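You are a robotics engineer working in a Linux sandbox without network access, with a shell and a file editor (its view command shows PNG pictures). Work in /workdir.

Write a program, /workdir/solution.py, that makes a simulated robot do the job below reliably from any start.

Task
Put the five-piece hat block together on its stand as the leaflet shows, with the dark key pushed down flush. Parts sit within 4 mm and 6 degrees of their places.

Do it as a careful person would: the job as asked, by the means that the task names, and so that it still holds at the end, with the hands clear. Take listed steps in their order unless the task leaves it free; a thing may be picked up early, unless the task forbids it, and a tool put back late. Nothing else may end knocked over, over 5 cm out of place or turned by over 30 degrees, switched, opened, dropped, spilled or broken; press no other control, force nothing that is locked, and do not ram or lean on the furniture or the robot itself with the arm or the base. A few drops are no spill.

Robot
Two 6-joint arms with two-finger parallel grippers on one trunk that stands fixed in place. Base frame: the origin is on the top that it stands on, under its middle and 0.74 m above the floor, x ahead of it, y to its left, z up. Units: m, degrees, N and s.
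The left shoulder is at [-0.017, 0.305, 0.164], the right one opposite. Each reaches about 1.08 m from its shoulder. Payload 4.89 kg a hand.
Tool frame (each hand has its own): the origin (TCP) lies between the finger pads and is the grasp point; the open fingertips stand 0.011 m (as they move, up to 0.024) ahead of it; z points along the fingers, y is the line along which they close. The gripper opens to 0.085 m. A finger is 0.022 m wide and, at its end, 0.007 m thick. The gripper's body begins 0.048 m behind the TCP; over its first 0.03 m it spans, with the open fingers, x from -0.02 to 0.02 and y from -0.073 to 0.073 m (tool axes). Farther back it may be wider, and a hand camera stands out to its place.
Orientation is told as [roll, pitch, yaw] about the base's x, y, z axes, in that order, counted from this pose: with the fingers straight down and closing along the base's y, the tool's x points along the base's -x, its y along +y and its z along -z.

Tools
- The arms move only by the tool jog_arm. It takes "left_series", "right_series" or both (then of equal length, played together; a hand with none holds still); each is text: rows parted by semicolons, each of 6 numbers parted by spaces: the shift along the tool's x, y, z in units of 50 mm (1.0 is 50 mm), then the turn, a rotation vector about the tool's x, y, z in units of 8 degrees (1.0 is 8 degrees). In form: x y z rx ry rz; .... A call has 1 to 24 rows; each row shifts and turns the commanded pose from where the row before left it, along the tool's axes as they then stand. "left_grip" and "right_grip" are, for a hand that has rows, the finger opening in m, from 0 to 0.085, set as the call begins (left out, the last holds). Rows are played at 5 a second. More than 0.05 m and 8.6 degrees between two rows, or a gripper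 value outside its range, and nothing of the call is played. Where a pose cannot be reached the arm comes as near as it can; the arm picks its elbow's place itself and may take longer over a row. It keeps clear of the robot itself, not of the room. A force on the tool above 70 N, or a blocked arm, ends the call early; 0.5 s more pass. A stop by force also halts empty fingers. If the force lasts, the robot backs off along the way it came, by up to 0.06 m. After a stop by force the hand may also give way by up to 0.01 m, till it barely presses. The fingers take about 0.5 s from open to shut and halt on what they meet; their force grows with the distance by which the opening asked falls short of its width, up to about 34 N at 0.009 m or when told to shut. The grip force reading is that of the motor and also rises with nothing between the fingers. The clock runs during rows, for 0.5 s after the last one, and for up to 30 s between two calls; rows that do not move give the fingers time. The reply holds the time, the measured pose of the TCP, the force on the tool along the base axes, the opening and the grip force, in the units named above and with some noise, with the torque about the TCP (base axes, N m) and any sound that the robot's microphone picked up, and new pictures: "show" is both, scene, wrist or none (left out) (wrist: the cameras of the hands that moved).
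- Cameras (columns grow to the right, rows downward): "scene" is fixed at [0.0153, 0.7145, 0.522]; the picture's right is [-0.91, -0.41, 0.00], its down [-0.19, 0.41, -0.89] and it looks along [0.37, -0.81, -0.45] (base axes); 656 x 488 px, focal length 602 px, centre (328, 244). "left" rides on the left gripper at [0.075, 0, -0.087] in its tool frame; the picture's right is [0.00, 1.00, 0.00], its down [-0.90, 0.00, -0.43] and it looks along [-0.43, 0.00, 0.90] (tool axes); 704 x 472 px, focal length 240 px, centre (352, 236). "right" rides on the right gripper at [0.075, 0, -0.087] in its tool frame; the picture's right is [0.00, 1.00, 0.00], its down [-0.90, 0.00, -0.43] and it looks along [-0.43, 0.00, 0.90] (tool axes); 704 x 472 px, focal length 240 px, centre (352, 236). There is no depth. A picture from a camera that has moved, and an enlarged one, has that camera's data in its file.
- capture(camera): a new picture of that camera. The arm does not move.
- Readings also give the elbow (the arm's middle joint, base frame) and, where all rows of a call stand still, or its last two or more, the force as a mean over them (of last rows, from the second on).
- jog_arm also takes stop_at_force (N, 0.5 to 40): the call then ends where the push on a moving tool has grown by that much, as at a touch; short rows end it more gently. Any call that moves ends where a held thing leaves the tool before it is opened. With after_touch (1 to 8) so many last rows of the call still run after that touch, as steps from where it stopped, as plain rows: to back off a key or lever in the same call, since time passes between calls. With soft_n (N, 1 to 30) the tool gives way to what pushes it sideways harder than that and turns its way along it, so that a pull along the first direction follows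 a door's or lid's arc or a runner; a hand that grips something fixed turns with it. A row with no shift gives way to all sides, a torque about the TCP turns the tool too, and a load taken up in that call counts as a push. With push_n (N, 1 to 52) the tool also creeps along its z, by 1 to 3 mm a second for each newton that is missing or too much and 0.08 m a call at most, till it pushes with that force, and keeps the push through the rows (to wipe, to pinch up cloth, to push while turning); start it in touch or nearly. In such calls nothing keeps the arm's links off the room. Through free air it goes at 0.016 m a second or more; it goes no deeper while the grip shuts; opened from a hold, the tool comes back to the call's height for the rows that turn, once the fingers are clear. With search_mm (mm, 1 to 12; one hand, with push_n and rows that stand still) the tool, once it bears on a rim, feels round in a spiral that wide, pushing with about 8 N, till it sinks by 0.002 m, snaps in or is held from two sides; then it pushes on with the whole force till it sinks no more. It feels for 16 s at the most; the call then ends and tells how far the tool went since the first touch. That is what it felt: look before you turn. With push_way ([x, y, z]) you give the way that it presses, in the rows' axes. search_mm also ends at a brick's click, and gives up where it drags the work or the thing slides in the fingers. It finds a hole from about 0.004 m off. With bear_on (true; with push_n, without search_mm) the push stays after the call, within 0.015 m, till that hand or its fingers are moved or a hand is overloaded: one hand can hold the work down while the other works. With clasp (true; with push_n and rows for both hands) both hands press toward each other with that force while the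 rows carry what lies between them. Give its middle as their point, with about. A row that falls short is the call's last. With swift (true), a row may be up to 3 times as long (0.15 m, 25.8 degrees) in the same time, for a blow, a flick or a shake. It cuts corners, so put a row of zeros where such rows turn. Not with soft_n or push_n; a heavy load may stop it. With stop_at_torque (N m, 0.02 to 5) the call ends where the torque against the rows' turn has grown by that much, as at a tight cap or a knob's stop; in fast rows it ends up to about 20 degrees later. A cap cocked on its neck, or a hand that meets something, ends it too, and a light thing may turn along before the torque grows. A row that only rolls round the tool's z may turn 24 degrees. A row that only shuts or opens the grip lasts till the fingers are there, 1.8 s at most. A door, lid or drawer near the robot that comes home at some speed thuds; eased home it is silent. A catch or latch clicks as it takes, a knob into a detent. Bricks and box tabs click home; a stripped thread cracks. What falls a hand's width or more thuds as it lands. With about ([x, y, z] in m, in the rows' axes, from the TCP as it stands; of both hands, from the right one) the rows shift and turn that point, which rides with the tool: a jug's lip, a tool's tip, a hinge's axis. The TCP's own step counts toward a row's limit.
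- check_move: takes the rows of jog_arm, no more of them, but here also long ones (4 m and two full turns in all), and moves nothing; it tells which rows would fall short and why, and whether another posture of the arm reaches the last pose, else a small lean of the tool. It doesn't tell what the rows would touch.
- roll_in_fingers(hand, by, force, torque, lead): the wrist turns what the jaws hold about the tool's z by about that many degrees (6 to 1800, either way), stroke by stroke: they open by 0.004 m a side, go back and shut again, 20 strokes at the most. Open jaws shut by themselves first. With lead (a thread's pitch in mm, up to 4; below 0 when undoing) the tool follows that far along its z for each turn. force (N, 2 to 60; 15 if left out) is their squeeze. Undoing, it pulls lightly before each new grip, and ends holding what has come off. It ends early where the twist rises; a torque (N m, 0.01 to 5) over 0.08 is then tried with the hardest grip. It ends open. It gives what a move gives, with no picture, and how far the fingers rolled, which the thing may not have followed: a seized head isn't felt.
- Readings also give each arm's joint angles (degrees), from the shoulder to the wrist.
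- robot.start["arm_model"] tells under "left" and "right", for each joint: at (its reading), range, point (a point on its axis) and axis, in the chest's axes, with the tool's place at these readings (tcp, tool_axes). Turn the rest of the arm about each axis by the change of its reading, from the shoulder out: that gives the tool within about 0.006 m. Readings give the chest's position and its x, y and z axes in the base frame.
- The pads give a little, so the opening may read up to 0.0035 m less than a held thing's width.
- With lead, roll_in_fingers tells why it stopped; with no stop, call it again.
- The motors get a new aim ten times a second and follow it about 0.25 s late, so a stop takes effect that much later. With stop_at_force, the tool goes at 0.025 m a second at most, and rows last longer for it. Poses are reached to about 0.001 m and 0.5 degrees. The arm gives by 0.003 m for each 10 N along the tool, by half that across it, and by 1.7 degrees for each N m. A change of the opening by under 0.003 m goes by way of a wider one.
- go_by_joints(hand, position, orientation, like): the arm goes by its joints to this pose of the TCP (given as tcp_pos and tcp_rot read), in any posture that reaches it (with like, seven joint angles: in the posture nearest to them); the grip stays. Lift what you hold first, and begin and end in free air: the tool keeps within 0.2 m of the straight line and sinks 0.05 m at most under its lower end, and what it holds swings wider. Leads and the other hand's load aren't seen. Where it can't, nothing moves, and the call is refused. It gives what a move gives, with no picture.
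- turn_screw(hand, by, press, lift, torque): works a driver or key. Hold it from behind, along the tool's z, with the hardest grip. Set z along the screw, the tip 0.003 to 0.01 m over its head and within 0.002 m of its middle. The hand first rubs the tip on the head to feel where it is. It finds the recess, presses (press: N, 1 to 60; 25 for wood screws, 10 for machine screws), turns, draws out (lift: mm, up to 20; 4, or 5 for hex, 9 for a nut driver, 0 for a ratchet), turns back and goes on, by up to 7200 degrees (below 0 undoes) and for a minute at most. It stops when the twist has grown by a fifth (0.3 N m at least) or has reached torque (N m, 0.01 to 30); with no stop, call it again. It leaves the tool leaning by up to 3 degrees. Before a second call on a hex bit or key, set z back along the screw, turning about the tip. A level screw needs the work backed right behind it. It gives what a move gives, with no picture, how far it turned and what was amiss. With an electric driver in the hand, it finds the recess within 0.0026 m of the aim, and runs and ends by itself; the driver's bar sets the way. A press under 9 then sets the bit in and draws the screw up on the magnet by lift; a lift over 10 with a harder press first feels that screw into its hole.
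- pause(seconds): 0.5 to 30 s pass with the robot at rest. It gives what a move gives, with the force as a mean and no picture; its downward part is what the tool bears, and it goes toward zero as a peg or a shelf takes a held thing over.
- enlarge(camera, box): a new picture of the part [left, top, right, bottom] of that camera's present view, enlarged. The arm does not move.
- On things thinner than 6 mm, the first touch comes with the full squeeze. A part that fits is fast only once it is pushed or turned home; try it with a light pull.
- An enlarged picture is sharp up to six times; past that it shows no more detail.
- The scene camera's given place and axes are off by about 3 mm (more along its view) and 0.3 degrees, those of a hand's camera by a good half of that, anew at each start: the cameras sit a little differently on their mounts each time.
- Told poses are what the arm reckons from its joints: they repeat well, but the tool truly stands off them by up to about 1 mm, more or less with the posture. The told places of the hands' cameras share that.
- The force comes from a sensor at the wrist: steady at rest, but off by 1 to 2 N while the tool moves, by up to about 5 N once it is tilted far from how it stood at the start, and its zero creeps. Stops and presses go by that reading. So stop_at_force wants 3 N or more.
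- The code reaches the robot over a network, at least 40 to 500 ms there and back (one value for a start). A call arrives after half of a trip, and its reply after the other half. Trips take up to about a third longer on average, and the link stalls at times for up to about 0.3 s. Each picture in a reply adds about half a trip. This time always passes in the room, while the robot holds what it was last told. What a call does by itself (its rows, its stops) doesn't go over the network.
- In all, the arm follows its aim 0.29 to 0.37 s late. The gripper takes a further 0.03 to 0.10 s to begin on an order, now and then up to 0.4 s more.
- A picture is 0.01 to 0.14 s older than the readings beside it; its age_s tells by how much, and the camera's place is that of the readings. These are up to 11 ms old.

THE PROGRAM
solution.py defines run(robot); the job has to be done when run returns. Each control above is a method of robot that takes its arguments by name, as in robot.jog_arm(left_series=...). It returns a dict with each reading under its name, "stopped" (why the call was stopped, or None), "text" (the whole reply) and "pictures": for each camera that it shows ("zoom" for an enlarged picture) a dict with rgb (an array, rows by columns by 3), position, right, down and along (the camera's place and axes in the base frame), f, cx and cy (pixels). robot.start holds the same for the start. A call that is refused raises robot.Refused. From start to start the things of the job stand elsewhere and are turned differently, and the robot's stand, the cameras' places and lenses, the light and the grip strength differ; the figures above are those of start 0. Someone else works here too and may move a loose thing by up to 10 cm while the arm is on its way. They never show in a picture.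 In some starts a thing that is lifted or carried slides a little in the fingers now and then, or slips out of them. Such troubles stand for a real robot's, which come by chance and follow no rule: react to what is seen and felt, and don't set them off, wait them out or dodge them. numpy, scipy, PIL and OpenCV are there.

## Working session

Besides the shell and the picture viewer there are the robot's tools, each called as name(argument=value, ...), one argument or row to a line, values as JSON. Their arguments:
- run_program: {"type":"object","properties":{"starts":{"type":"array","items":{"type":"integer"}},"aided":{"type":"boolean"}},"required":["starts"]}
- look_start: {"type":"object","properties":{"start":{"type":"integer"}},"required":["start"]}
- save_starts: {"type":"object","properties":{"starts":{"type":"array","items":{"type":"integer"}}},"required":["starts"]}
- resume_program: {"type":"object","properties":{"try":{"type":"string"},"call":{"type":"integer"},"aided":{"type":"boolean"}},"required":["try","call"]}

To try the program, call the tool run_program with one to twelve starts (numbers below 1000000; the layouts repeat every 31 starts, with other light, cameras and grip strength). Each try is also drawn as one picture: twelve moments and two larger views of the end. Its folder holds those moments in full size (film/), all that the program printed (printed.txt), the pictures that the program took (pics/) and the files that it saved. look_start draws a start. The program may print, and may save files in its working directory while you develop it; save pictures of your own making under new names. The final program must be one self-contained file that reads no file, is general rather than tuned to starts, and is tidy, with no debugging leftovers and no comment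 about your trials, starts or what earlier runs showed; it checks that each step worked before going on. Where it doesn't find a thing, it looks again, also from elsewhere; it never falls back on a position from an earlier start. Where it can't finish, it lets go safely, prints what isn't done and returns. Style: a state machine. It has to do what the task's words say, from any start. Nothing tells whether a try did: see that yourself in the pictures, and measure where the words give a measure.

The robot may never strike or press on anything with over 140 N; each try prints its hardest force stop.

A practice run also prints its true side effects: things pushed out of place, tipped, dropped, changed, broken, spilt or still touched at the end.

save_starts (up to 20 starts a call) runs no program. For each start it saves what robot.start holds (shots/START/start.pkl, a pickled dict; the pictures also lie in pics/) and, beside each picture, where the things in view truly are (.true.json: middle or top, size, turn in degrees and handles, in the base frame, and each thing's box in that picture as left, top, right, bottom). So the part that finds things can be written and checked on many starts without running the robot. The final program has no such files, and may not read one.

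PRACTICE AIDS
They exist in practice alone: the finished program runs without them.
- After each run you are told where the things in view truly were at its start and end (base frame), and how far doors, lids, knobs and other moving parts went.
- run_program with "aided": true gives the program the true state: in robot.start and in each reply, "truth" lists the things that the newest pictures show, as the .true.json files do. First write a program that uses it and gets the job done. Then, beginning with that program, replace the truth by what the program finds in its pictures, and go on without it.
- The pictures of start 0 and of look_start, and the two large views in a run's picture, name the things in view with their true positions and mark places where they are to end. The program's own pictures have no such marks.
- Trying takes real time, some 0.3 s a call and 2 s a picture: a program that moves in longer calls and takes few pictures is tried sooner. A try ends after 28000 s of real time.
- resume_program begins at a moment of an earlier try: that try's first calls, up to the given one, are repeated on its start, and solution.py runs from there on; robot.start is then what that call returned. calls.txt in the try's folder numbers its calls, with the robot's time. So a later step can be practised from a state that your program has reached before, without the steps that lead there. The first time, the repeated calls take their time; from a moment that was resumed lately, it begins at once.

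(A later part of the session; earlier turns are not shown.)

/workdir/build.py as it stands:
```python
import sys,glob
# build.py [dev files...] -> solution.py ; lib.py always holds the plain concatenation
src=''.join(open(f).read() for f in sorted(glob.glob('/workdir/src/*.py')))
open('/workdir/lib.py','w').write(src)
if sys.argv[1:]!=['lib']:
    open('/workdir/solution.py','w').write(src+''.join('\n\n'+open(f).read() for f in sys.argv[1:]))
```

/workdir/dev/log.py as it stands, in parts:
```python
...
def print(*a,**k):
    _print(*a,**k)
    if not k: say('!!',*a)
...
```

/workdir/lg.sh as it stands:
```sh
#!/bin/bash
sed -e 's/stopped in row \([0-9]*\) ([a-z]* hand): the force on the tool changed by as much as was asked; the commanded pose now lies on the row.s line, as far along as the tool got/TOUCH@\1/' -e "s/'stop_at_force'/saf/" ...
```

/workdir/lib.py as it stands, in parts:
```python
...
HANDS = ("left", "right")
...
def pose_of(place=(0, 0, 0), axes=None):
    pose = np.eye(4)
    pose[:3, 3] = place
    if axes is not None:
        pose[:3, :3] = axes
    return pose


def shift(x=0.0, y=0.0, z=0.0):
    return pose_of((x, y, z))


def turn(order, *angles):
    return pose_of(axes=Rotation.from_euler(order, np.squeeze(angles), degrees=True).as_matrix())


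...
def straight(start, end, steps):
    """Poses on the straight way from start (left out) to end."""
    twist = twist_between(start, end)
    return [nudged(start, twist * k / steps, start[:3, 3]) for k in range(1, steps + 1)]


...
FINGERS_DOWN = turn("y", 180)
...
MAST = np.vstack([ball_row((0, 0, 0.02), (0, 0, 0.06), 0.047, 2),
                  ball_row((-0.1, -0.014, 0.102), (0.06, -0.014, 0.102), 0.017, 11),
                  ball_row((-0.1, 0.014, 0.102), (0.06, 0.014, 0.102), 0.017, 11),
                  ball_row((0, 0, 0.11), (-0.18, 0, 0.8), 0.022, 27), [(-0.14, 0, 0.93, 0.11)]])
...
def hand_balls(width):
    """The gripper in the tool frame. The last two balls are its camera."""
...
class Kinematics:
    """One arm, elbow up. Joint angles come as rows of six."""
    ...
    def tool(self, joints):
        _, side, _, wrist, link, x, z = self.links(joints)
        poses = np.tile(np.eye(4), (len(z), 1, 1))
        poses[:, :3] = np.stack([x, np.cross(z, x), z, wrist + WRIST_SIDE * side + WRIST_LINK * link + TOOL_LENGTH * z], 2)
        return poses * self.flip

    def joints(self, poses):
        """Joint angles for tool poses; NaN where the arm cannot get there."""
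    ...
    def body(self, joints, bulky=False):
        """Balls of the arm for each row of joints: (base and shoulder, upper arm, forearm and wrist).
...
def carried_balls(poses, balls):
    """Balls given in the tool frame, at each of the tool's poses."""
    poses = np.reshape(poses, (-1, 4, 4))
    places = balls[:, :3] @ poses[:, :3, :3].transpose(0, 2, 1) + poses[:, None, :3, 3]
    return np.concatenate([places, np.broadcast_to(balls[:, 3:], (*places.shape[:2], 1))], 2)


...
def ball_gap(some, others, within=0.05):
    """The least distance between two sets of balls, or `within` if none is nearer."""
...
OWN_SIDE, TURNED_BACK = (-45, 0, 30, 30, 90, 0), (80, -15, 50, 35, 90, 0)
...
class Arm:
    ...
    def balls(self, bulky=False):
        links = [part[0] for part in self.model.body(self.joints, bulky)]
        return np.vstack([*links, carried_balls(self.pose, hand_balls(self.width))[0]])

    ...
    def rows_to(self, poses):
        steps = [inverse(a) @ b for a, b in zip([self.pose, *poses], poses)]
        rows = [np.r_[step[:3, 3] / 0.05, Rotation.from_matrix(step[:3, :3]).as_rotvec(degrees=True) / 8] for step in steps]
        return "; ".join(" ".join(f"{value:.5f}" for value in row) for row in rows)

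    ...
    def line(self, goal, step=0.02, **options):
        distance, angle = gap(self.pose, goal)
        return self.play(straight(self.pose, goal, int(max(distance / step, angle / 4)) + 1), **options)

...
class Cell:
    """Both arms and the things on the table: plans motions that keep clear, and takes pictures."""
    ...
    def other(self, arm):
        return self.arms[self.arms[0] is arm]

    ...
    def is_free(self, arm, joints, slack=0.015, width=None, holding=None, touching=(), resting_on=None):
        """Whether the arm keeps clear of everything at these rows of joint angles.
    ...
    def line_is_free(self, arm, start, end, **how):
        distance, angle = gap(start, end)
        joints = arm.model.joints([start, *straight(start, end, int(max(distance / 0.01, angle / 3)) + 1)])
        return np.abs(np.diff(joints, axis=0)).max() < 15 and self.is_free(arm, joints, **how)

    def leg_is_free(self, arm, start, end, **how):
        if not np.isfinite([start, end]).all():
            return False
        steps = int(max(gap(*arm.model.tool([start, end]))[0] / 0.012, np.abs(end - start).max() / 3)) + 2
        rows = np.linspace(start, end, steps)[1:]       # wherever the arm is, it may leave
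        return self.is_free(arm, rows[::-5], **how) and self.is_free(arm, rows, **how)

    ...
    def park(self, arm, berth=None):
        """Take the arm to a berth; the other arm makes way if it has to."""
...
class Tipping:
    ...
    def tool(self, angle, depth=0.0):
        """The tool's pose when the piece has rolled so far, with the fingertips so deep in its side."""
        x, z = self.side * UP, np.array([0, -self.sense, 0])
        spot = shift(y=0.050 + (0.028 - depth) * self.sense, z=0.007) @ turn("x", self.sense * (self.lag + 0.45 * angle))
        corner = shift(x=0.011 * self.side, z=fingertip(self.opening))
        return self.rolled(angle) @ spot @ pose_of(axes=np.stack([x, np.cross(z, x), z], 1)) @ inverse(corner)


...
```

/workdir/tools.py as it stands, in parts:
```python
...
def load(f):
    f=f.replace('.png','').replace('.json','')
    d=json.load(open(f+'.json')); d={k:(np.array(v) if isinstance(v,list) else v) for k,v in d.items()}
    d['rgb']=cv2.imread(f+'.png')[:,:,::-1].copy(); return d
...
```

```bash
cd /workdir; ./lg.sh 024_start120 | grep -n -E "!!|call|plan|==|play|SLID|search" | awk -F: '$1>300' | cut -c1-220 | tail -130
```

```text
517: plan right key 1 None 0.1s
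518: at call 659
519:== choose real 1660s cpu 100s
520: plan right key 1 ('seat', '(283.1 -157.5 48.0|179.9 -60.1 -1.4)', '(318.2 59.4 30.1|0.0 -0.0 7.3)', 'cost 16.5', 0.08) 0.1s
521:== prepare real 1660s cpu 100s
522: plan right key 1 None 0.1s
523: at call 659
524:== choose real 1661s cpu 101s
525: plan right key 1 ('seat', '(283.1 -157.5 48.0|179.9 -60.1 -1.4)', '(318.2 59.4 30.1|0.0 -0.0 7.3)', 'cost 16.5', 0.08) 0.1s
526:== prepare real 1661s cpu 102s
527: plan right key 1 None 0.1s
528: at call 659
529:== choose real 1662s cpu 103s
530: plan right key 1 ('seat', '(283.1 -157.5 48.0|179.9 -60.1 -1.4)', '(318.2 59.4 30.1|0.0 -0.0 7.3)', 'cost 16.5', 0.08) 0.1s
531:== prepare real 1663s cpu 103s
532: plan right key 1 None 0.1s
533: at call 659
534:== choose real 1664s cpu 104s
535: plan right key 1 ('seat', '(283.1 -157.5 48.0|179.9 -60.1 -1.4)', '(318.2 59.4 30.1|0.0 -0.0 7.3)', 'cost 16.5', 0.08) 0.1s
536:== prepare real 1664s cpu 104s
537: plan right key 1 None 0.1s
538: at call 659
539:== choose real 1665s cpu 105s
540: plan right key 1 ('seat', '(283.1 -157.5 48.0|179.9 -60.1 -1.4)', '(318.2 59.4 30.1|0.0 -0.0 7.3)', 'cost 16.5', 0.08) 0.1s
541:== prepare real 1665s cpu 105s
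542: plan right key 1 None 0.1s
543: at call 659
544:== choose real 1666s cpu 107s
545: plan right key 1 ('seat', '(283.1 -157.5 48.0|179.9 -60.1 -1.4)', '(318.2 59.4 30.1|0.0 -0.0 7.3)', 'cost 16.5', 0.08) 0.1s
546:== prepare real 1667s cpu 107s
547: plan right key 1 None 0.1s
548: at call 659
549:== choose real 1668s cpu 108s
550: plan right key 1 ('seat', '(283.1 -157.5 48.0|179.9 -60.1 -1.4)', '(318.2 59.4 30.1|0.0 -0.0 7.3)', 'cost 16.5', 0.08) 0.1s
551:== prepare real 1668s cpu 108s
552: plan right key 1 None 0.1s
553: at call 659
554:== choose real 1669s cpu 109s
555: plan right key 1 ('seat', '(283.1 -157.5 48.0|179.9 -60.1 -1.4)', '(318.2 59.4 30.1|0.0 -0.0 7.3)', 'cost 16.5', 0.08) 0.1s
556:== prepare real 1669s cpu 109s
557: plan right key 1 None 0.1s
558: at call 659
559:== choose real 1670s cpu 110s
560: plan right key 1 ('seat', '(283.1 -157.5 48.0|179.9 -60.1 -1.4)', '(318.2 59.4 30.1|0.0 -0.0 7.3)', 'cost 16.5', 0.08) 0.1s
561:== prepare real 1670s cpu 110s
562: plan right key 1 None 0.1s
563: at call 659
564:== choose real 1671s cpu 111s
565: plan right key 1 ('seat', '(283.1 -157.5 48.0|179.9 -60.1 -1.4)', '(318.2 59.4 30.1|0.0 -0.0 7.3)', 'cost 16.5', 0.08) 0.1s
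566:== prepare real 1671s cpu 111s
567: plan right key 1 None 0.1s
568: at call 659
569:== choose real 1673s cpu 112s
570: plan right key 1 ('seat', '(283.1 -157.5 48.0|179.9 -60.1 -1.4)', '(318.2 59.4 30.1|0.0 -0.0 7.3)', 'cost 16.5', 0.08) 0.1s
571:== prepare real 1673s cpu 113s
572: plan right key 1 None 0.1s
573: at call 659
574:== choose real 1674s cpu 114s
575: plan right key 1 ('seat', '(283.1 -157.5 48.0|179.9 -60.1 -1.4)', '(318.2 59.4 30.1|0.0 -0.0 7.3)', 'cost 16.5', 0.08) 0.1s
576:== prepare real 1674s cpu 114s
577: plan right key 1 None 0.1s
578: at call 659
579:== choose real 1675s cpu 115s
580: plan right key 1 ('seat', '(283.1 -157.5 48.0|179.9 -60.1 -1.4)', '(318.2 59.4 30.1|0.0 -0.0 7.3)', 'cost 16.5', 0.08) 0.1s
581:== prepare real 1675s cpu 115s
582: plan right key 1 None 0.1s
583: at call 659
584:== choose real 1676s cpu 116s
585: plan right key 1 ('seat', '(283.1 -157.5 48.0|179.9 -60.1 -1.4)', '(318.2 59.4 30.1|0.0 -0.0 7.3)', 'cost 16.5', 0.08) 0.1s
586:== prepare real 1676s cpu 116s
587: plan right key 1 None 0.1s
588: at call 659
589:== choose real 1677s cpu 117s
590: plan right key 1 ('seat', '(283.1 -157.5 48.0|179.9 -60.1 -1.4)', '(318.2 59.4 30.1|0.0 -0.0 7.3)', 'cost 16.5', 0.08) 0.1s
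591:== prepare real 1677s cpu 117s
592: plan right key 1 None 0.1s
593: at call 659
594:== choose real 1678s cpu 118s
595: plan right key 1 ('seat', '(283.1 -157.5 48.0|179.9 -60.1 -1.4)', '(318.2 59.4 30.1|0.0 -0.0 7.3)', 'cost 16.5', 0.08) 0.1s
596:== prepare real 1679s cpu 118s
597: plan right key 1 None 0.1s
598: at call 659
599:== choose real 1680s cpu 119s
600: plan right key 1 ('seat', '(283.1 -157.5 48.0|179.9 -60.1 -1.4)', '(318.2 59.4 30.1|0.0 -0.0 7.3)', 'cost 16.5', 0.08) 0.1s
601:== prepare real 1680s cpu 120s
602: plan right key 1 None 0.1s
603: at call 659
604:== choose real 1681s cpu 121s
605: plan right key 1 ('seat', '(283.1 -157.5 48.0|179.9 -60.1 -1.4)', '(318.2 59.4 30.1|0.0 -0.0 7.3)', 'cost 16.5', 0.08) 0.1s
606:== prepare real 1681s cpu 121s
607: plan right key 1 None 0.1s
608: at call 659
609:== choose real 1682s cpu 122s
610: plan right key 1 ('seat', '(283.1 -157.5 48.0|179.9 -60.1 -1.4)', '(318.2 59.4 30.1|0.0 -0.0 7.3)', 'cost 16.5', 0.08) 0.1s
611:== prepare real 1682s cpu 122s
612: plan right key 1 None 0.1s
613: at call 659
614:== choose real 1683s cpu 123s
615: plan right key 1 ('seat', '(283.1 -157.5 48.0|179.9 -60.1 -1.4)', '(318.2 59.4 30.1|0.0 -0.0 7.3)', 'cost 16.5', 0.08) 0.1s
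616:== prepare real 1683s cpu 123s
617: plan right key 1 None 0.1s
618: at call 659
619:== choose real 1684s cpu 124s
620: plan right key 1 ('seat', '(283.1 -157.5 48.0|179.9 -60.1 -1.4)', '(318.2 59.4 30.1|0.0 -0.0 7.3)', 'cost 16.5', 0.08) 0.1s
621:== prepare real 1684s cpu 124s
622: plan right key 1 None 0.1s
623: at call 659
624:== choose real 1685s cpu 125s
625: plan right key 1 ('seat', '(283.1 -157.5 48.0|179.9 -60.1 -1.4)', '(318.2 59.4 30.1|0.0 -0.0 7.3)', 'cost 16.5', 0.08) 0.1s
626:== prepare real 1685s cpu 125s
627: plan right key 1 None 0.1s
628: at call 659
629:== choose real 1687s cpu 126s
630: plan right key 1 ('seat', '(283.1 -157.5 48.0|179.9 -60.1 -1.4)', '(318.2 59.4 30.1|0.0 -0.0 7.3)', 'cost 16.5', 0.08) 0.1s
631:== prepare real 1687s cpu 126s
632: plan right key 1 None 0.1s
633: at call 659
634:== choose real 1688s cpu 127s
635: plan right key 1 ('seat', '(283.1 -157.5 48.0|179.9 -60.1 -1.4)', '(318.2 59.4 30.1|0.0 -0.0 7.3)', 'cost 16.5', 0.08) 0.1s
636:== prepare real 1688s cpu 128s
637: plan right key 1 None 0.1s
638: at call 659
639:== choose real 1689s cpu 129s
640: plan right key 1 ('seat', '(283.1 -157.5 48.0|179.9 -60.1 -1.4)', '(318.2 59.4 30.1|0.0 -0.0 7.3)', 'cost 16.5', 0.08) 0.1s
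641:== prepare real 1689s cpu 129s
642: plan right key 1 None 0.1s
643: at call 659
644:== choose real 1690s cpu 130s
645:== finish real 1690s cpu 130s
646:!! Not done, still to be put in place: key.
```

View /workdir/runs/024_start120/film.png

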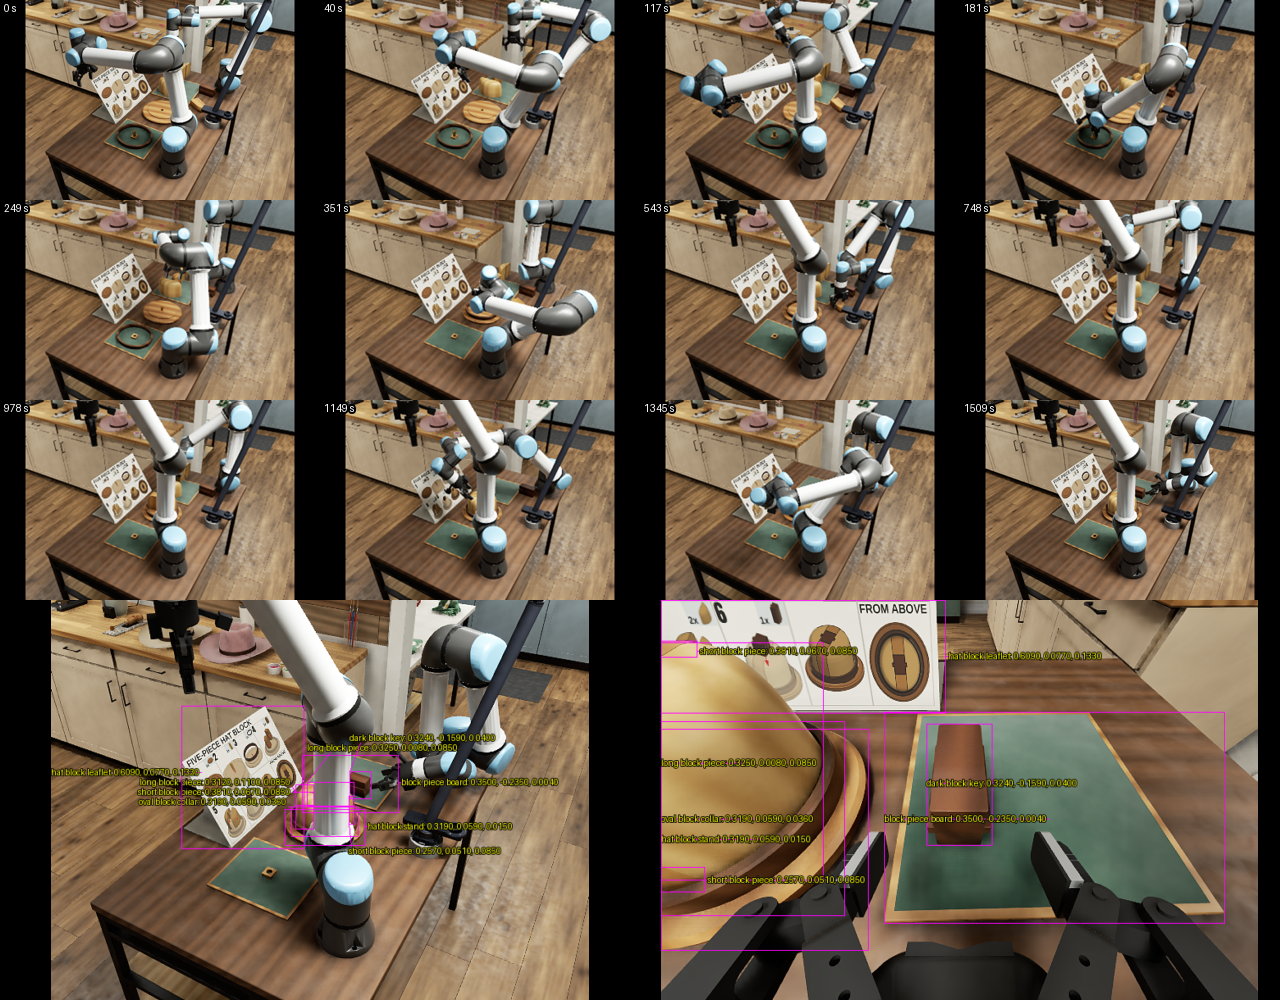

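```bash
cd /workdir && ./lg.sh 024_start120 | sed -n 400,523p | cut -c1-240
```

```text
== choose real 1370s cpu 82s
 plan right key 1 None 0.0s
 plan left key 1 None 0.0s
 plan right key 1 None 0.0s
 plan left key 1 None 0.0s
 plan right key 1 None 0.0s
 plan left key 1 None 0.0s
 plan right key 1 None 0.0s
 plan left key 1 None 0.0s
 plan right key 30 None 0.1s
 plan left key 30 None 0.2s
 plan right key 30 None 0.1s
 plan left key 30 None 0.2s
 plan right key 30 None 0.1s
 plan left key 30 None 0.2s
 plan right key 30 None 0.1s
 plan right key 1 None 0.2s
 plan left key 1 None 0.0s
 plan right key 1 None 0.2s
 plan left key 1 None 0.0s
 plan right key 1 ('seat', '(247.8 -224.5 102.4|-180.0 0.0 -158.7)', '(318.2 59.4 30.1|0.0 -0.0 7.3)', 'cost 1.2', 0.085) 0.1s
 plan right key 30 ('spot', '(311.3 -157.9 49.0|180.0 40.0 178.9)', '(247.8 -224.5 8.0|0.0 0.0 111.3)', 'cost 11.4', 0.08) 0.3s
 plan left key 30 ('spot', '(147.3 -289.9 46.5|-178.6 0.1 175.7)', '(377.2 -159.2 39.5|-178.9 90.0 0.0)', 'cost 4.2', 0.08) 1.1s
== prepare real 1372s cpu 85s
 fit#60 [93, 94, 95]
 key q0.81/2.16 (202.7 -294.3 29.9|167.1 89.8 -17.5) d [-2.4 0.6 -4.3] [ 1.3 -0.2 -0.3]
 confirm#61 [] pie0.84/3.2 key0.73/12.4
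 plan left key 1 ('spot', '(144.8 -289.6 42.1|180.0 -0.2 -4.6)', '(377.2 -159.2 39.5|-178.9 90.0 0.0)', 'cost 3.9', 0.08) 0.1s
== approach real 1423s cpu 86s
 play left 3 {} grip 0.080 -> None tcp [ 176.2 -280. 139.4] miss [ 0. 0. -0.1] F [ 0.6 -0.1 1.5] w 0.08
 fit#62 [97]
 key q0.65/0.56 (202.1 -292.3 30.0|148.2 89.7 -36.4) d [-0.6 2. 0. ] [-0.1 -0.1 -0. ]
 at call 549
== take real 1433s cpu 86s
 play left 12 {saf: 6} -> None tcp [ 146.9 -287.7 45.4] miss [ 2.7 -0.1 3.3] F [-0.3 -0.5 2. ] w 0.08
 play left 1 {} grip 0.058 -> None tcp [ 147.1 -287.6 45.4] miss [0. 0. 0.] F [-0.3 -0.9 1.4] w 0.058
 play left 3 {} grip 0.000 -> None tcp [ 147.1 -287.7 45.8] miss [ 0. -0.1 0.4] F [-1.4 -0.6 4.1] w 0.054
== carry real 1444s cpu 86s
 at call 557
== put real 1448s cpu 86s
 fit#63 [98]
 key q0.66/0.29 (377.1 -158.7 89.0|16.1 89.4 -164.8) d [-0.3 0.4 -0.5] [-0.1 0.4 0.1]
 play left 6 {saf: 6} -> None tcp [ 322.7 -158. 71.9] miss [ 0.3 0.4 -0.1] F [-0.9 -1.2 -0.3] w 0.054
 fit#64 [99]
 key q0.68/0.29 (377.3 -158.3 55.1|-39.7 89.9 139.3) d [-0.1 0.3 -0.1] [ 0. -0. -0.]
 play left 1 {saf: 8} -> None tcp [ 322.1 -159.8 72.2] miss [-0.4 -1.1 0.1] F [-0.7 -1.1 0.2] w 0.054
 play left 2 {saf: 8} -> None tcp [ 322.7 -158.4 66.2] miss [0.2 0.3 0.1] F [-0.9 -0.4 0.4] w 0.054
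 play left 9 {saf: 6, 'soft_n': 4} -> TOUCH@9 tcp [ 322.5 -158.9 54.2] miss [ 0.2 -0.2 6. ] F [-0.5 -1.2 0. ] w 0.054
== release real 1472s cpu 87s
 play left 3 {} grip 0.066 -> None tcp [ 322.5 -158.9 54.2] miss [0. 0. 0.] F [-0.2 -0.9 2. ] w 0.0668
 at call 573
== choose real 1475s cpu 87s
 plan right key 1 ('seat', '(282.5 -157.3 45.8|-179.9 -59.9 -1.6)', '(318.2 59.4 30.1|0.0 -0.0 7.3)', 'cost 12.5', 0.08) 0.1s
== prepare real 1475s cpu 87s
 fit#65 [100, 101, 102]
 key q0.82/2.11 (378.9 -159.8 42.4|135.7 89.7 -45.6) d [ 1.7 -0.3 2.7] [-0.3 -0.3 0.2]
 confirm#66 [] pie0.77/7.5 key0.84/11.8
 plan right key 1 ('seat', '(284.2 -157.6 48.3|179.6 -60.2 -1.0)', '(318.2 59.4 30.1|0.0 -0.0 7.3)', 'cost 12.6', 0.08) 0.2s
== approach real 1510s cpu 89s
 play right 3 {} grip 0.080 -> None tcp [ 323.6 -123.3 185.5] miss [0. 0. 0.] F [-1.6 0.5 -0.4] w 0.08
 fit#67 [104]
 key q0.78/0.56 (377.6 -160.0 42.1|176.4 89.9 -5.1) d [-1.3 0.1 -0.2] [ 0.2 0.1 -0.2]
 at call 595
== take real 1524s cpu 89s
 play right 12 {saf: 6} -> the arm fell short tcp [ 278.4 -156.5 60.4] miss [-4.5 1. 12.2] F [0.7 0.6 4. ] w 0.08
 call 596 joints [ 58.2 39.9 157.1 238.3 138.3 -139.5]
!! Setback: the fingers met something on the way to the key
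 at call 596
== recover real 1528s cpu 89s
 play right 3 {} grip 0.092 -> None tcp [ 278.4 -156.6 60.4] miss [0. 0. 0.] F [0.6 0.7 3.9] w 0.0848
 play right 3 {} grip 0.085 -> None tcp [ 226.6 -155.8 89.4] miss [0.1 0.1 0. ] F [0.8 1. 4.5] w 0.0848
== review real 1534s cpu 89s
 play right 4 {} -> the arm fell short tcp [ 226.8 -156. 90.7] miss [ 0.2 -0.2 -113.1] F [1.4 1.4 4. ] w 0.0848
 call 601 joints [ 69.6 23.3 159.3 212.1 145. -124.4]
 confirm#68 [] lea0.87/7.1 sta0.47/24.6 lon0.49/13.3 lon0.74/10.9 pie0.63/11.8 col0.85/15.2 col0.53/20.0 sho0.58/14.2 sho0.61/15.0 key0.69/21.0
== find real 1564s cpu 92s
 at call 613
== choose real 1564s cpu 92s
 plan right key 1 ('seat', '(282.9 -157.5 48.2|180.0 -60.1 -1.5)', '(318.2 59.4 30.1|0.0 -0.0 7.3)', 'cost 14.5', 0.08) 0.1s
== prepare real 1564s cpu 93s
 fit#69 [109, 110, 111]
 key q0.86/1.85 (379.4 -160.1 42.1|126.7 89.8 -54.8) d [ 1.8 -0.3 -0. ] [-0.1 0. 0.1]
 plan right key 1 ('seat', '(284.7 -157.8 48.1|179.7 -60.1 -1.2)', '(318.2 59.4 30.1|0.0 -0.0 7.3)', 'cost 14.6', 0.08) 0.2s
== approach real 1595s cpu 94s
 play right 3 {} grip 0.080 -> None tcp [ 357.8 -139.8 148.2] miss [ 0. 0. -0.1] F [-1.7 0.8 -2.8] w 0.08
 fit#70 [112]
 key q0.79/0.56 (377.8 -160.0 41.9|152.9 89.9 -28.6) d [-1.6 0.2 -0.2] [ 0.1 0. -0.1]
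 at call 638
== take real 1611s cpu 94s
 play right 12 {saf: 6} -> the arm fell short tcp [ 277.5 -157.4 62.8] miss [-5.6 0.1 14.8] F [0.5 0.7 3.9] w 0.08
 call 639 joints [ 58.3 39.7 157.4 238.8 138.4 -139.6]
!! Setback: the fingers met something on the way to the key
 at call 639
== recover real 1614s cpu 94s
 play right 3 {} grip 0.092 -> None tcp [ 277.5 -157.4 62.8] miss [ 0. 0. -0.1] F [0.6 0.9 3.6] w 0.0848
 play right 5 {} -> the arm fell short tcp [ 227.7 -156.2 91. ] miss [11.1 -0.2 -6.3] F [1.5 1.1 3.3] w 0.0848
 call 642 joints [ 69.6 24.4 159.3 213.7 145.5 -125.2]
 play right 3 {} grip 0.085 -> None tcp [ 227.7 -156.2 90.9] miss [ 0. 0. -0.1] F [1.4 0.6 2.8] w 0.0848
== review real 1620s cpu 94s
 play right 4 {} -> the arm fell short tcp [ 227.7 -156.2 90.9] miss [ 0. 0. -112.9] F [1.6 0.6 3.5] w 0.0848
 call 644 joints [ 69.6 24.3 159.3 213.6 145.4 -125.2]
 confirm#71 [] lea0.85/9.2 sta0.50/24.2 lon0.52/13.4 lon0.74/11.1 pie0.54/12.0 col0.85/20.6 col0.55/19.7 sho0.55/15.1 sho0.63/12.8 key0.68/15.3
== find real 1649s cpu 97s
 at call 657
== choose real 1649s cpu 97s
 plan right key 1 ('seat', '(283.1 -157.5 48.0|179.9 -60.1 -1.4)', '(318.2 59.4 30.1|0.0 -0.0 7.3)', 'cost 16.5', 0.08) 0.1s
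== prepare real 1649s cpu 97s
 plan right key 1 None 0.1s
 at call 659
== choose real 1657s cpu 98s
 plan right key 1 ('seat', '(283.1 -157.5 48.0|179.9 -60.1 -1.4)', '(318.2 59.4 30.1|0.0 -0.0 7.3)', 'cost 16.5', 0.08) 0.1s
== prepare real 1658s cpu 98s
 plan right key 1 None 0.1s
 at call 659
== choose real 1659s cpu 99s
 plan right key 1 ('seat', '(283.1 -157.5 48.0|179.9 -60.1 -1.4)', '(318.2 59.4 30.1|0.0 -0.0 7.3)', 'cost 16.5', 0.08) 0.2s
== prepare real 1659s cpu 99s
 plan right key 1 None 0.1s
 at call 659
== choose real 1660s cpu 100s
 plan right key 1 ('seat', '(283.1 -157.5 48.0|179.9 -60.1 -1.4)', '(318.2 59.4 30.1|0.0 -0.0 7.3)', 'cost 16.5', 0.08) 0.1s
== prepare real 1660s cpu 100s
 plan right key 1 None 0.1s
 at call 659
```

```bash
cd /workdir && ./lg.sh 024_start97 | tail -60 | cut -c1-240
```

```text
 fit#18 [31]
 short q0.78/0.19 (299.5 9.3 79.5|0.6 -0.0 179.9) d [-0. 0.2 -0.6] [-0.5 0.1 -0.1]
 stand q0.74/1.77 (293.3 10.4 0.1|-0.0 -0.0 0.2) d [-1.5 0.7 0. ] [ 0. -0. 0.1]
 play left 4 {saf: 6} -> None tcp [240. 9. 150.2] miss [-0.1 -0.6 -0.3] F [-0.3 0.1 0. ] w 0.0432
 fit#19 [32]
 short q0.71/0.19 (298.2 9.9 56.0|0.2 0.0 -179.6) d [-0.2 0.2 0.1] [-0. 0.2 0. ]
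 stand q0.72/1.72 (293.2 10.4 0.1|-0.0 -0.0 0.1) d [-0.2 0. 0. ] [ 0. -0. -0.1]
 play left 1 {saf: 8} -> None tcp [240.4 9.9 150.2] miss [ 0.4 0.3 -0.2] F [-0.6 0.1 -0.5] w 0.0432
 play left 6 {saf: 8} -> None tcp [238.7 9.8 127.7] miss [-0.3 0.3 0.3] F [-0.3 0. -0.5] w 0.0432
 play left 2 {saf: 8} -> None tcp [234.7 9.3 127.7] miss [-0. -0.2 0.3] F [ 0.3 0.2 -0.4] w 0.0432
 play left 6 {saf: 6, 'soft_n': 4} -> TOUCH@5 tcp [234.2 10.4 124.4] miss [ 0. -0.1 7.7] F [-0.7 -0.3 1.6] w 0.0432
== release real 507s cpu 51s
 play left 3 {} grip 0.055 -> None tcp [234.2 10.5 124.4] miss [0. 0.1 0. ] F [-0.5 -0.1 0.8] w 0.0551
== check real 511s cpu 51s
 play left 3 {} grip 0.085 -> None tcp [233.7 9.8 194.6] miss [0.1 0. 0. ] F [-1. -0.2 0.2] w 0.085
 fit#20 [33, 34]
 stand q0.76/2.25 (293.2 10.1 0.1|-0.0 -0.0 -0.1) d [ 0. -0.3 0. ] [-0. 0. -0.2]
 peg q0.56/0.15 (292.8 9.5 6.0|-0.0 0.0 -59.9) d [ 0.1 -0.3 0.1] [ 0. -0. 0.1]
 collar q0.68/2.28 (292.7 10.2 24.0|-0.1 -0.0 -0.3) d [-0.9 0.1 -0.1] [-0.2 -0.2 -0.4]
 short q0.79/0.79 (291.8 10.7 30.1|0.1 -0.2 180.0) d [-0.2 -0.4 -0.1] [-0.1 -0. -0. ]
 confirm#21 [] sta0.71/7.6 pie0.61/3.6 col0.67/5.9 col0.49/9.0 sho0.69/6.6 sho0.72/5.4 key0.66/11.7 peg0.47/3.3
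 at call 188
== choose real 524s cpu 52s
 plan right short piece 1 None 0.8s
 plan left short piece 1 None 0.1s
 plan right short piece 1 None 0.8s
 plan left short piece 1 None 0.2s
 plan right short piece 1 None 0.8s
 plan left short piece 1 None 0.1s
 plan right short piece 1 None 0.8s
 plan left short piece 1 None 0.1s
 plan right short piece 30 None 1.8s
 plan left short piece 30 None 0.6s
 plan right short piece 30 None 2.1s
 plan left short piece 30 None 0.6s
 plan right short piece 1 None 0.8s
 plan left short piece 1 ('seat', '(13.0 -214.0 93.2|-179.9 0.3 81.3)', '(293.2 10.1 30.1|-0.0 -0.0 -0.1)', 'cost 0.9', 0.069) 0.2s
 plan right short piece 1 None 0.8s
 plan left short piece 1 ('seat', '(13.0 -214.0 93.2|-179.9 0.3 81.3)', '(293.2 10.1 30.1|-0.0 -0.0 -0.1)', 'cost 0.9', 0.069) 0.2s
 plan right short piece 1 None 0.8s
 plan left short piece 1 ('seat', '(13.0 -214.0 93.2|-179.9 0.3 81.3)', '(293.2 10.1 30.1|-0.0 -0.0 -0.1)', 'cost 0.9', 0.069) 0.3s
 plan right short piece 1 None 0.8s
 plan left short piece 1 None 0.1s
 plan right short piece 1 None 0.8s
 plan left short piece 1 None 0.1s
 plan right short piece 30 None 2.1s
 plan left short piece 30 None 0.6s
 plan right short piece 30 None 2.1s
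 plan left short piece 30 None 0.6s
 plan right key 30 None 1.6s
 plan left key 30 None 2.0s
 plan right key 30 None 1.5s
 plan left key 30 None 2.6s
 plan right key 30 None 1.6s
 plan left key 30 None 1.9s
 plan right key 30 None 1.5s
 plan left key 30 None 2.6s
!! There is no way to take the short piece.
== finish real 566s cpu 91s
!! Not done, still to be put in place: short piece, long piece, long piece, key.
```

```bash
cd /workdir && ./lg.sh 024_start99 | grep -n -B12 -A40 "would not roll" | cut -c1-260; sed -n 1,40p ds.py
```

```text
227- confirm#39 [] lon0.61/6.8 pie0.89/4.0
228-== approach real 818s cpu 64s
229- play right 3 {} grip 0.036 -> None tcp [ 277.2 -367.6 219.9] miss [ 0. -0.1 0. ] F [-0.1 0. -0.3] w 0.036
230- fit#40 [62]
231- long p q0.58/0.74 (347.7 -361.9 -21.2|89.8 0.2 -1.2) d [0.8 1. 0. ] [ 0.1 0.1 -0. ]
232- at call 340
233-TIP right 1 5 [[0.99977, 0.0036, -0.02119, 0.34774], [-0.0212, 0.00328, -0.99977, -0.36192], [-0.00353, 0.99999, 0.00335, -0.02116], [0.0, 0.0, 0.0, 1.0]]
234-== tip_up real 827s cpu 64s
235- play right 9 {saf: 6} -> None tcp [ 348.8 -359.2 89. ] miss [0.6 0.4 0.2] F [-0.3 1. 0.4] w 0.036
236- play right 8 {saf: 4} -> TOUCH@7 tcp [ 348.4 -359.5 79.8] miss [0.3 0.2 5. ] F [-0.2 1.2 1.1] w 0.036
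237- play right 24 {'push_n': 26} -> stopped in row 24 (right hand): the force on the tool passed its limit at 70 N (the readings are from after the stop); the commanded pose is now the measured one tcp [ 351. -295.1 32.5] miss [ 1.5 -7.2 -1.2] F [0.9 2.5 3.1]
238- call 343 joints [ 23.7 9.8 137.2 128.3 124.3 -59.6]
239:!! Setback: the long piece would not roll
240- at call 345
241-== recover real 839s cpu 64s
242- play right 3 {} grip 0.085 -> None tcp [ 351.4 -240.4 102.6] miss [0. 0. 0.] F [1.3 0.6 0.4] w 0.085
243-== review real 841s cpu 64s
244- confirm#41 ['long piece'] lea0.86/5.5 sta0.59/23.3 lon0.60/16.0 lon0.06/6.0 pie0.74/17.7 col0.62/18.3 col0.53/28.5 sho0.65/16.0 sho0.66/14.3 key0.60/40.7 peg0.33/3.3
245-!! The long piece is not where it was.
246-== find real 875s cpu 66s
247- search long piece 4 (347.1 -396.7 -1.9|8.7 -0.1 -1.1) [ 348. -355. 60.] m0.45 1.2s
248- at call 378
249-== choose real 897s cpu 68s
250- plan right long piece 1 ('seat', '(347.6 -359.9 87.7|171.3 0.1 178.9)', '(296.4 110.2 30.1|0.0 0.0 -0.3)', 'cost 2.9', 0.082) 0.2s
251-== prepare real 897s cpu 68s
252- fit#42 [71, 72]
253- long p q0.82/1.15 (347.1 -399.0 -2.2|8.1 0.2 -1.0) d [ 0.3 -1.6 -0.7] [-0.6 0.3 0.1]
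254- plan right long piece 1 ('seat', '(348.0 -361.2 87.1|171.9 -0.2 179.0)', '(296.4 110.2 30.1|0.0 0.0 -0.3)', 'cost 2.6', 0.082) 0.2s
255-== approach real 913s cpu 69s
256- play right 3 {} grip 0.082 -> None tcp [ 361.4 -465.9 111.9] miss [0.1 0. 0. ] F [-0.3 2.3 1.6] w 0.0819
257- fit#43 [73]
258- long p q0.75/0.41 (347.0 -398.5 -2.3|8.5 0.0 -1.2) d [-0.1 0.1 0.1] [ 0.3 -0.2 -0.2]
259- at call 394
260-== take real 922s cpu 69s
261- play right 12 {saf: 6} -> None tcp [ 348.3 -360.6 88.1] miss [0.5 0.7 1. ] F [-0.4 1.3 0.8] w 0.0819
262- play right 1 {} grip 0.060 -> None tcp [ 348.2 -361.9 87. ] miss [ 0.1 0. -0.1] F [0.2 0.7 0.7] w 0.06
263- play right 3 {} grip 0.000 -> None tcp [ 348. -362. 87.2] miss [-0.2 -0.1 0.2] F [-1.1 0.8 3.9] w 0.0552
264-== carry real 932s cpu 69s
265- at call 405
266-== put real 949s cpu 70s
267- fit#44 [74]
268- long p q0.64/0.31 (295.8 134.3 80.6|-1.1 0.1 -0.7) d [-0.2 -0.2 -1. ] [-0.7 0.2 -0.2]
269- stand q0.74/1.33 (295.9 110.7 0.1|0.0 0.0 -0.5) d [-0.4 0.5 0. ] [-0. -0. -0.2]
270- play right 5 {saf: 6} -> None tcp [297.2 167.3 140.6] miss [ 0.3 -0.4 0.4] F [ 0.3 1.2 -3.2] w 0.0552
271- fit#45 [75]
272- long p q0.60/0.30 (296.2 118.9 55.4|0.7 -0.0 -0.5) d [-0. -0.1 -0.2] [ 0.6 -0.3 0.2]
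273- stand q0.75/1.29 (295.5 110.0 0.1|0.0 0.0 -0.3) d [-0.5 -0.7 0. ] [-0. -0. 0.2]
274- play right 1 {saf: 8} -> None tcp [297. 167.4 140.3] miss [ 0.6 -0. -0.2] F [-0.1 1.3 -2.7] w 0.0552
275- play right 3 {saf: 8} -> None tcp [297. 160.3 136.1] miss [0.6 0.5 0.6] F [-1. 2.1 -2.9] w 0.0552
276- play right 15 {saf: 6, 'soft_n': 4} -> TOUCH@14 tcp [296.9 160. 114.4] miss [0.3 0.5 8. ] F [-0.4 0.6 -2.4] w 0.0552
277-== release real 981s cpu 71s
278- play right 3 {} grip 0.067 -> None tcp [296.9 160. 114.4] miss [0. 0. 0.] F [-0.4 1. 0.3] w 0.0669
279-== check real 985s cpu 71s
"""survey datasets and truth"""
import pickle,json,glob,re,os,numpy as np,cv2
import lib
from lib import *
NAMES={'hat block stand':'stand','oval block collar':'collar','brass block peg':'peg','long block piece':'long piece','short block piece':'short piece','dark block key':'key','hat block leaflet':'leaflet','collar board':'collar board','block piece board':'piece board'}
EXTRA={1:[('key',None)],10:[('peg',None)],13:[('key',None)]}
def truth(s):
    th={}
    for c in ['scene','left','right']:
        for t in json.load(open(f'/workdir/shots/{s%31}/pics/000_{c}.true.json'))['things']:
            th[(t['name'],tuple(t['centre']))]=t
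    return [dict(t,name=NAMES.get(t['name'],t['name'])) for t in th.values()]
SHAPES={x.name:x for x in (PEG,COLLAR,SHORT,LONG,KEY,STAND,LEAFLET,PIECE_BOARD,COLLAR_BOARD)}
_C={}
def data(run):
    if run not in _C:
        L=pickle.load(open(f'/workdir/runs/{run}/views.pkl','rb')); _C.clear(); _C[run]=L if isinstance(L,tuple) else (L,[])
    return _C[run]
def views(run,which=None):
    L=data(run)[0]; out=[]
    for k in (range(len(L)) if which is None else which):
        p=dict(L[k][0])
        if p['rgb'].ndim<3: p['rgb']=cv2.imdecode(p['rgb'],1)
        out.append(View(p,L[k][1]))
    return out
def getfit(run,k,after=True):
    f=data(run)[1][k]
    return views(run,f['views']),{Part(SHAPES[n],b if after else a):fr for n,a,b,fr in f['parts']},[Part(SHAPES[n],T) for n,T in f['others']],f['k']
def truth_parts(s):
    out=[]
    for t in truth(s):
        sh=SHAPES[t['name']]; h=t['yaw']+(-90 if sh is LONG else 90); R=turn('z',h)
        if t['tilt']>45: R=R@(turn('x',90) if sh is not PEG else turn('y',t['tilt']))
        p=Part(sh,R); p.pose=pose_of(np.array(t['centre'])-p.centre)@R
        if sh is LEAFLET: p.pose=shift(*t['centre'][:2])@R
        if sh is COLLAR_BOARD: p.pose[2,3]=0
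        out.append(p)
    return out
def draw(views,parts,out='v/m.png',cols=3,scale=0.8,crop=None):
    ims=[]
```

```bash
cd /workdir && cat > t15.py <<'EOF'
import pickle,re,numpy as np
from lib import *
m=Kinematics('right')
def gaps(q,w):
    q=np.array(q,float); T=m.tool(q)[0]; hand=carried_balls(T,hand_balls(w))[0]
    root,upper,outer=(b[0] for b in m.body(q)); R,U,O=(b[0] for b in m.body(q,True))
    g=lambda a,b:ball_gap(a,b,0.2)*1000
    return 'hand-root %.0f/%.0f hand-upper %.0f/%.0f hand-fore %.0f/%.0f cam-fore %.0f wrist-root %.0f wrist-upper %.0f/%.0f w1-upper %.0f/%.0f'%(g(hand,root),g(hand,R),g(hand,upper),g(hand,U),g(hand[:-2],outer[:9]),g(hand[:-2],O[:9]),g(hand[-2:],outer[:9]),g(outer[-8:],R),g(outer[-8:],upper),g(O[-8:],U),g(outer[9:14],upper),g(O[9:14],U))
for q in ([58.2,39.9,157.1,238.3,138.3,-139.5],[69.6,23.3,159.3,212.1,145.,-124.4],[69.6,24.4,159.3,213.7,145.5,-125.2],[82.5,40.1,94.4,138.3,149.8,-94.3],[30,10,80,136,147,-120],[30,10,80,136,147,-135],[30,10,80,136,152,-90],[30,10,80,136,157,-75],[30,10,80,136,157,15],[30,10,80,60,151,45]): print(q,gaps(q,0.085))
C=pickle.load(open('runs/024_start120/calls.pkl','rb'))
print(C[596][2].keys())
EOF
python3 t15.py; grep -n "596\b" runs/024_start120/calls.txt
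```

```text
[58.2, 39.9, 157.1, 238.3, 138.3, -139.5] hand-root 170/154 hand-upper 138/106 hand-fore 32/14 cam-fore 63 wrist-root 36 wrist-upper 46/-4 w1-upper 51/1
[69.6, 23.3, 159.3, 212.1, 145.0, -124.4] hand-root 147/129 hand-upper 153/121 hand-fore 20/2 cam-fore 69 wrist-root 9 wrist-upper 19/-31 w1-upper 38/-12
[69.6, 24.4, 159.3, 213.7, 145.5, -125.2] hand-root 147/129 hand-upper 151/119 hand-fore 19/1 cam-fore 69 wrist-root 10 wrist-upper 19/-31 w1-upper 38/-12
[82.5, 40.1, 94.4, 138.3, 149.8, -94.3] hand-root 200/200 hand-upper 200/200 hand-fore 22/4 cam-fore 39 wrist-root 200 wrist-upper 200/200 w1-upper 200/200
[30, 10, 80, 136, 147, -120] hand-root 200/200 hand-upper 200/200 hand-fore 16/-2 cam-fore 73 wrist-root 200 wrist-upper 200/200 w1-upper 200/200
[30, 10, 80, 136, 147, -135] hand-root 200/200 hand-upper 200/200 hand-fore 17/-1 cam-fore 88 wrist-root 200 wrist-upper 200/200 w1-upper 200/200
[30, 10, 80, 136, 152, -90] hand-root 200/200 hand-upper 200/200 hand-fore 21/3 cam-fore 34 wrist-root 200 wrist-upper 200/200 w1-upper 200/200
[30, 10, 80, 136, 157, -75] hand-root 200/200 hand-upper 200/200 hand-fore 25/7 cam-fore 15 wrist-root 200 wrist-upper 200/200 w1-upper 200/200
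[30, 10, 80, 136, 157, 15] hand-root 200/200 hand-upper 200/200 hand-fore 27/9 cam-fore 8 wrist-root 200 wrist-upper 200/200 w1-upper 200/200
[30, 10, 80, 60, 151, 45] hand-root 200/200 hand-upper 200/200 hand-fore 11/-7 cam-fore 60 wrist-root 200 wrist-upper 200/200 w1-upper 200/200
dict_keys(['stopped', 'time', 'left_tcp_pos', 'left_tcp_rot', 'left_contact_force', 'left_moment', 'left_width', 'left_grasp_force', 'left_joint angles', 'left_elbow', 'right_tcp_pos', 'right_tcp_rot', 'right_contact_force', 'right_moment', 'right_width', 'right_grasp_force', 'right_joint angles', 'right_elbow', 'right hand out of reach, approached as far as the arm can', "right joints allow a turn about the tool's z of", 'chest position', 'chest axes', 'pictures'])
263:263 596.0 s enlarge
596:596 1323.8 s jog_arm
```

```bash
cd /workdir && python3 - <<'EOF'
import pickle,numpy as np
C=pickle.load(open('runs/024_start120/calls.pkl','rb'))
for i in (596,601,639,642,644):
    r=C[i][2]; print(i,{k:v for k,v in r.items() if 'reach' in k or 'allow' in k or 'short' in k},r['right_joint angles'])
print(C[0][2]['arm_model']['right'])
import glob,collections
cnt=collections.Counter()
for f in sorted(glob.glob('runs/02[124]_*/calls.pkl')):
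    C=pickle.load(open(f,'rb'))
    for i,c in enumerate(C):
        if isinstance(c[2],dict):
            for k,v in c[2].items():
                if 'reach' in k:
                    h=k.split()[0]
                    if 'start89' not in f: print(f,i,k[:30],str(v)[:150],c[2][h+'_joint angles'])
EOF
```

```text
596 {'right hand out of reach, approached as far as the arm can': "row 11 (row 11: the arm would meet the robot's body; short by 0.006 m and 0.0 degrees)", "right joints allow a turn about the tool's z of": [310.0, -30.0]} [58.2, 39.9, 0.0, 157.1, 238.3, 138.3, -139.5]
601 {'right hand out of reach, approached as far as the arm can': "row 1 (row 1: the arm would meet the robot's body; short by 0.027 m and 0.0 degrees)", "right joints allow a turn about the tool's z of": [300.0, -50.0]} [69.6, 23.3, 0.0, 159.3, 212.1, 145.0, -124.4]
639 {'right hand out of reach, approached as far as the arm can': "row 10 (row 10: the arm would meet the robot's body; short by 0.004 m and 0.0 degrees)", "right joints allow a turn about the tool's z of": [310.0, -30.0]} [58.3, 39.7, 0.0, 157.4, 238.8, 138.4, -139.6]
642 {'right hand out of reach, approached as far as the arm can': "row 5 (row 5: the arm would meet the robot's body; short by 0.013 m and 0.0 degrees)", "right joints allow a turn about the tool's z of": [0.0, -50.0]} [69.6, 24.4, 0.0, 159.3, 213.7, 145.5, -125.2]
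644 {'right hand out of reach, approached as far as the arm can': "row 1 (row 1: the arm would meet the robot's body; short by 0.028 m and 0.0 degrees)", "right joints allow a turn about the tool's z of": [0.0, -50.0]} [69.6, 24.3, 0.0, 159.3, 213.6, 145.4, -125.2]
{'at': [23.71, -14.1, 0.0, 108.12, 94.04, 90.11, 23.65], 'range': [[-170.0, 170.0], [-95.0, 112.0], [0.0, 0.0], [2.0, 164.0], [-66.0, 273.0], [-170.0, 170.0], [-175.0, 175.0]], 'point': [[0.06, -0.42, 0.0], [0.0045, -0.2936, 0.0], [0.0045, -0.2936, 0.0], [-0.0376, -0.4552, 0.4122], [0.3204, -0.298, 0.3847], [0.2694, -0.1817, 0.3847], [0.3611, -0.1417, 0.2848]], 'axis': [[0.0, 0.0, 1.0], [-0.402, 0.9156, 0.0], [0.0, 0.0, 0.0], [-0.402, 0.9156, 0.0], [0.402, -0.9156, 0.0], [-0.9156, -0.402, -0.0004], [0.0011, -0.0015, -1.0]], 'slides': [False, False, False, False, False, False, False], 'tcp': [0.3612, -0.1419, 0.1427], 'tool_axes': [[-1.0, -0.001, -0.0011], [-0.001, 1.0, -0.0015], [0.0011, -0.0015, -1.0]]}
runs/024_start120/calls.pkl 550 left hand out of reach, approa row 12 (row 12: the arm would meet the robot's body; short by 0.004 m and 0.0 degrees) [72.3, 39.0, 0.0, 82.9, 122.1, 90.3, -112.6]
runs/024_start120/calls.pkl 551 left hand out of reach, approa row 1 (row 1: the arm would meet the robot's body; short by 0.004 m and 0.0 degrees) [72.3, 39.0, 0.0, 83.0, 122.1, 90.3, -112.6]
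runs/024_start120/calls.pkl 552 left hand out of reach, approa row 1 (row 1: the arm would meet the robot's body; short by 0.004 m and 0.0 degrees) [72.3, 39.0, 0.0, 83.0, 122.1, 90.3, -112.6]
runs/024_start120/calls.pkl 553 left hand out of reach, approa row 1 (row 1: the arm would meet the robot's body; short by 0.004 m and 0.0 degrees) [72.3, 39.0, 0.0, 83.0, 122.1, 90.3, -112.6]
runs/024_start120/calls.pkl 596 right hand out of reach, appro row 11 (row 11: the arm would meet the robot's body; short by 0.006 m and 0.0 degrees) [58.2, 39.9, 0.0, 157.1, 238.3, 138.3, -139.5]
runs/024_start120/calls.pkl 599 right hand out of reach, appro row 5 (row 5: the arm would meet the robot's body; short by 0.01 m and 0.0 degrees) [69.7, 24.0, 0.0, 159.3, 212.7, 145.1, -124.4]
runs/024_start120/calls.pkl 601 right hand out of reach, appro row 1 (row 1: the arm would meet the robot's body; short by 0.027 m and 0.0 degrees) [69.6, 23.3, 0.0, 159.3, 212.1, 145.0, -124.4]
runs/024_start120/calls.pkl 639 right hand out of reach, appro row 10 (row 10: the arm would meet the robot's body; short by 0.004 m and 0.0 degrees) [58.3, 39.7, 0.0, 157.4, 238.8, 138.4, -139.6]
runs/024_start120/calls.pkl 642 right hand out of reach, appro row 5 (row 5: the arm would meet the robot's body; short by 0.013 m and 0.0 degrees) [69.6, 24.4, 0.0, 159.3, 213.7, 145.5, -125.2]
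runs/024_start120/calls.pkl 644 right hand out of reach, appro row 1 (row 1: the arm would meet the robot's body; short by 0.028 m and 0.0 degrees) [69.6, 24.3, 0.0, 159.3, 213.6, 145.4, -125.2]
```

```bash
cd /workdir && cat > dev/probe.py <<'EOF'
import pickle,re,time
def run(robot):
    robot.start["pictures"]={h:{"f":240} for h in HANDS}
    cell=Cell(robot); out=[]; rng=np.random.default_rng(2); cell.ceiling=0.1
    for a in cell.arms: a.line(shift(z=0.15)@a.pose)
    for arm,posture in ((cell.arms[1],OWN_SIDE),(cell.arms[0],OWN_SIDE),(cell.arms[0],TURNED_BACK),(cell.arms[1],TURNED_BACK)):
        cell.ceiling=0.1
        cell.park(arm); cell.park(cell.other(arm),np.array(posture,float)); cell.ceiling=0
        print([a.joints for a in cell.arms]); n=0
        while n<(700 if posture is OWN_SIDE else 300):
            p=rng.uniform((0,-0.5,0.015),(0.5,0.5,0.15)); steep=rng.choice([0,rng.uniform(0,76),rng.uniform(30,76)])
            T=pose_of(p)@turn('z',rng.uniform(0,360))@turn('y',steep)@turn('z',rng.choice([0,180,rng.uniform(0,360)]))@FINGERS_DOWN
            goal=arm.model.joints(T)[0]
            if not cell.is_free(arm,goal,slack=0.002): continue
            root,upper,outer=(b[0] for b in arm.model.body(goal,True)); hand=carried_balls(T,hand_balls(arm.width))[0]
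            g=min(ball_gap(np.vstack([hand,outer[5:]]),np.vstack([root,upper[:7]]),0.1),ball_gap(np.vstack([upper,outer,hand]),np.vstack([MAST,cell.other(arm).balls(True)]),0.1))
            if g>0.04 and rng.random()>0.1: continue
            up=arm.model.joints(shift(z=0.2)@T)[0]
            if not cell.leg_is_free(arm,arm.joints,up,slack=0.002) or not cell.line_is_free(arm,shift(z=0.2)@T,T,slack=0.002): continue
            J=np.vstack([np.linspace(arm.joints,up,11)[1:],arm.model.joints(straight(shift(z=0.2)@T,T,14))])
            n+=1
            try: r=robot.check_move(**{arm.hand+'_series':arm.rows_to(list(arm.model.tool(J)))})
            except robot.Refused as e: r={'text':'REFUSED '+str(e)}
            out.append((arm.hand,J,r['text'],cell.other(arm).joints))
    pickle.dump(out,open('self2.pkl','wb')); print(len(out),r.keys())
EOF
python3 build.py dev/probe.py
```

```text
(no output)
```

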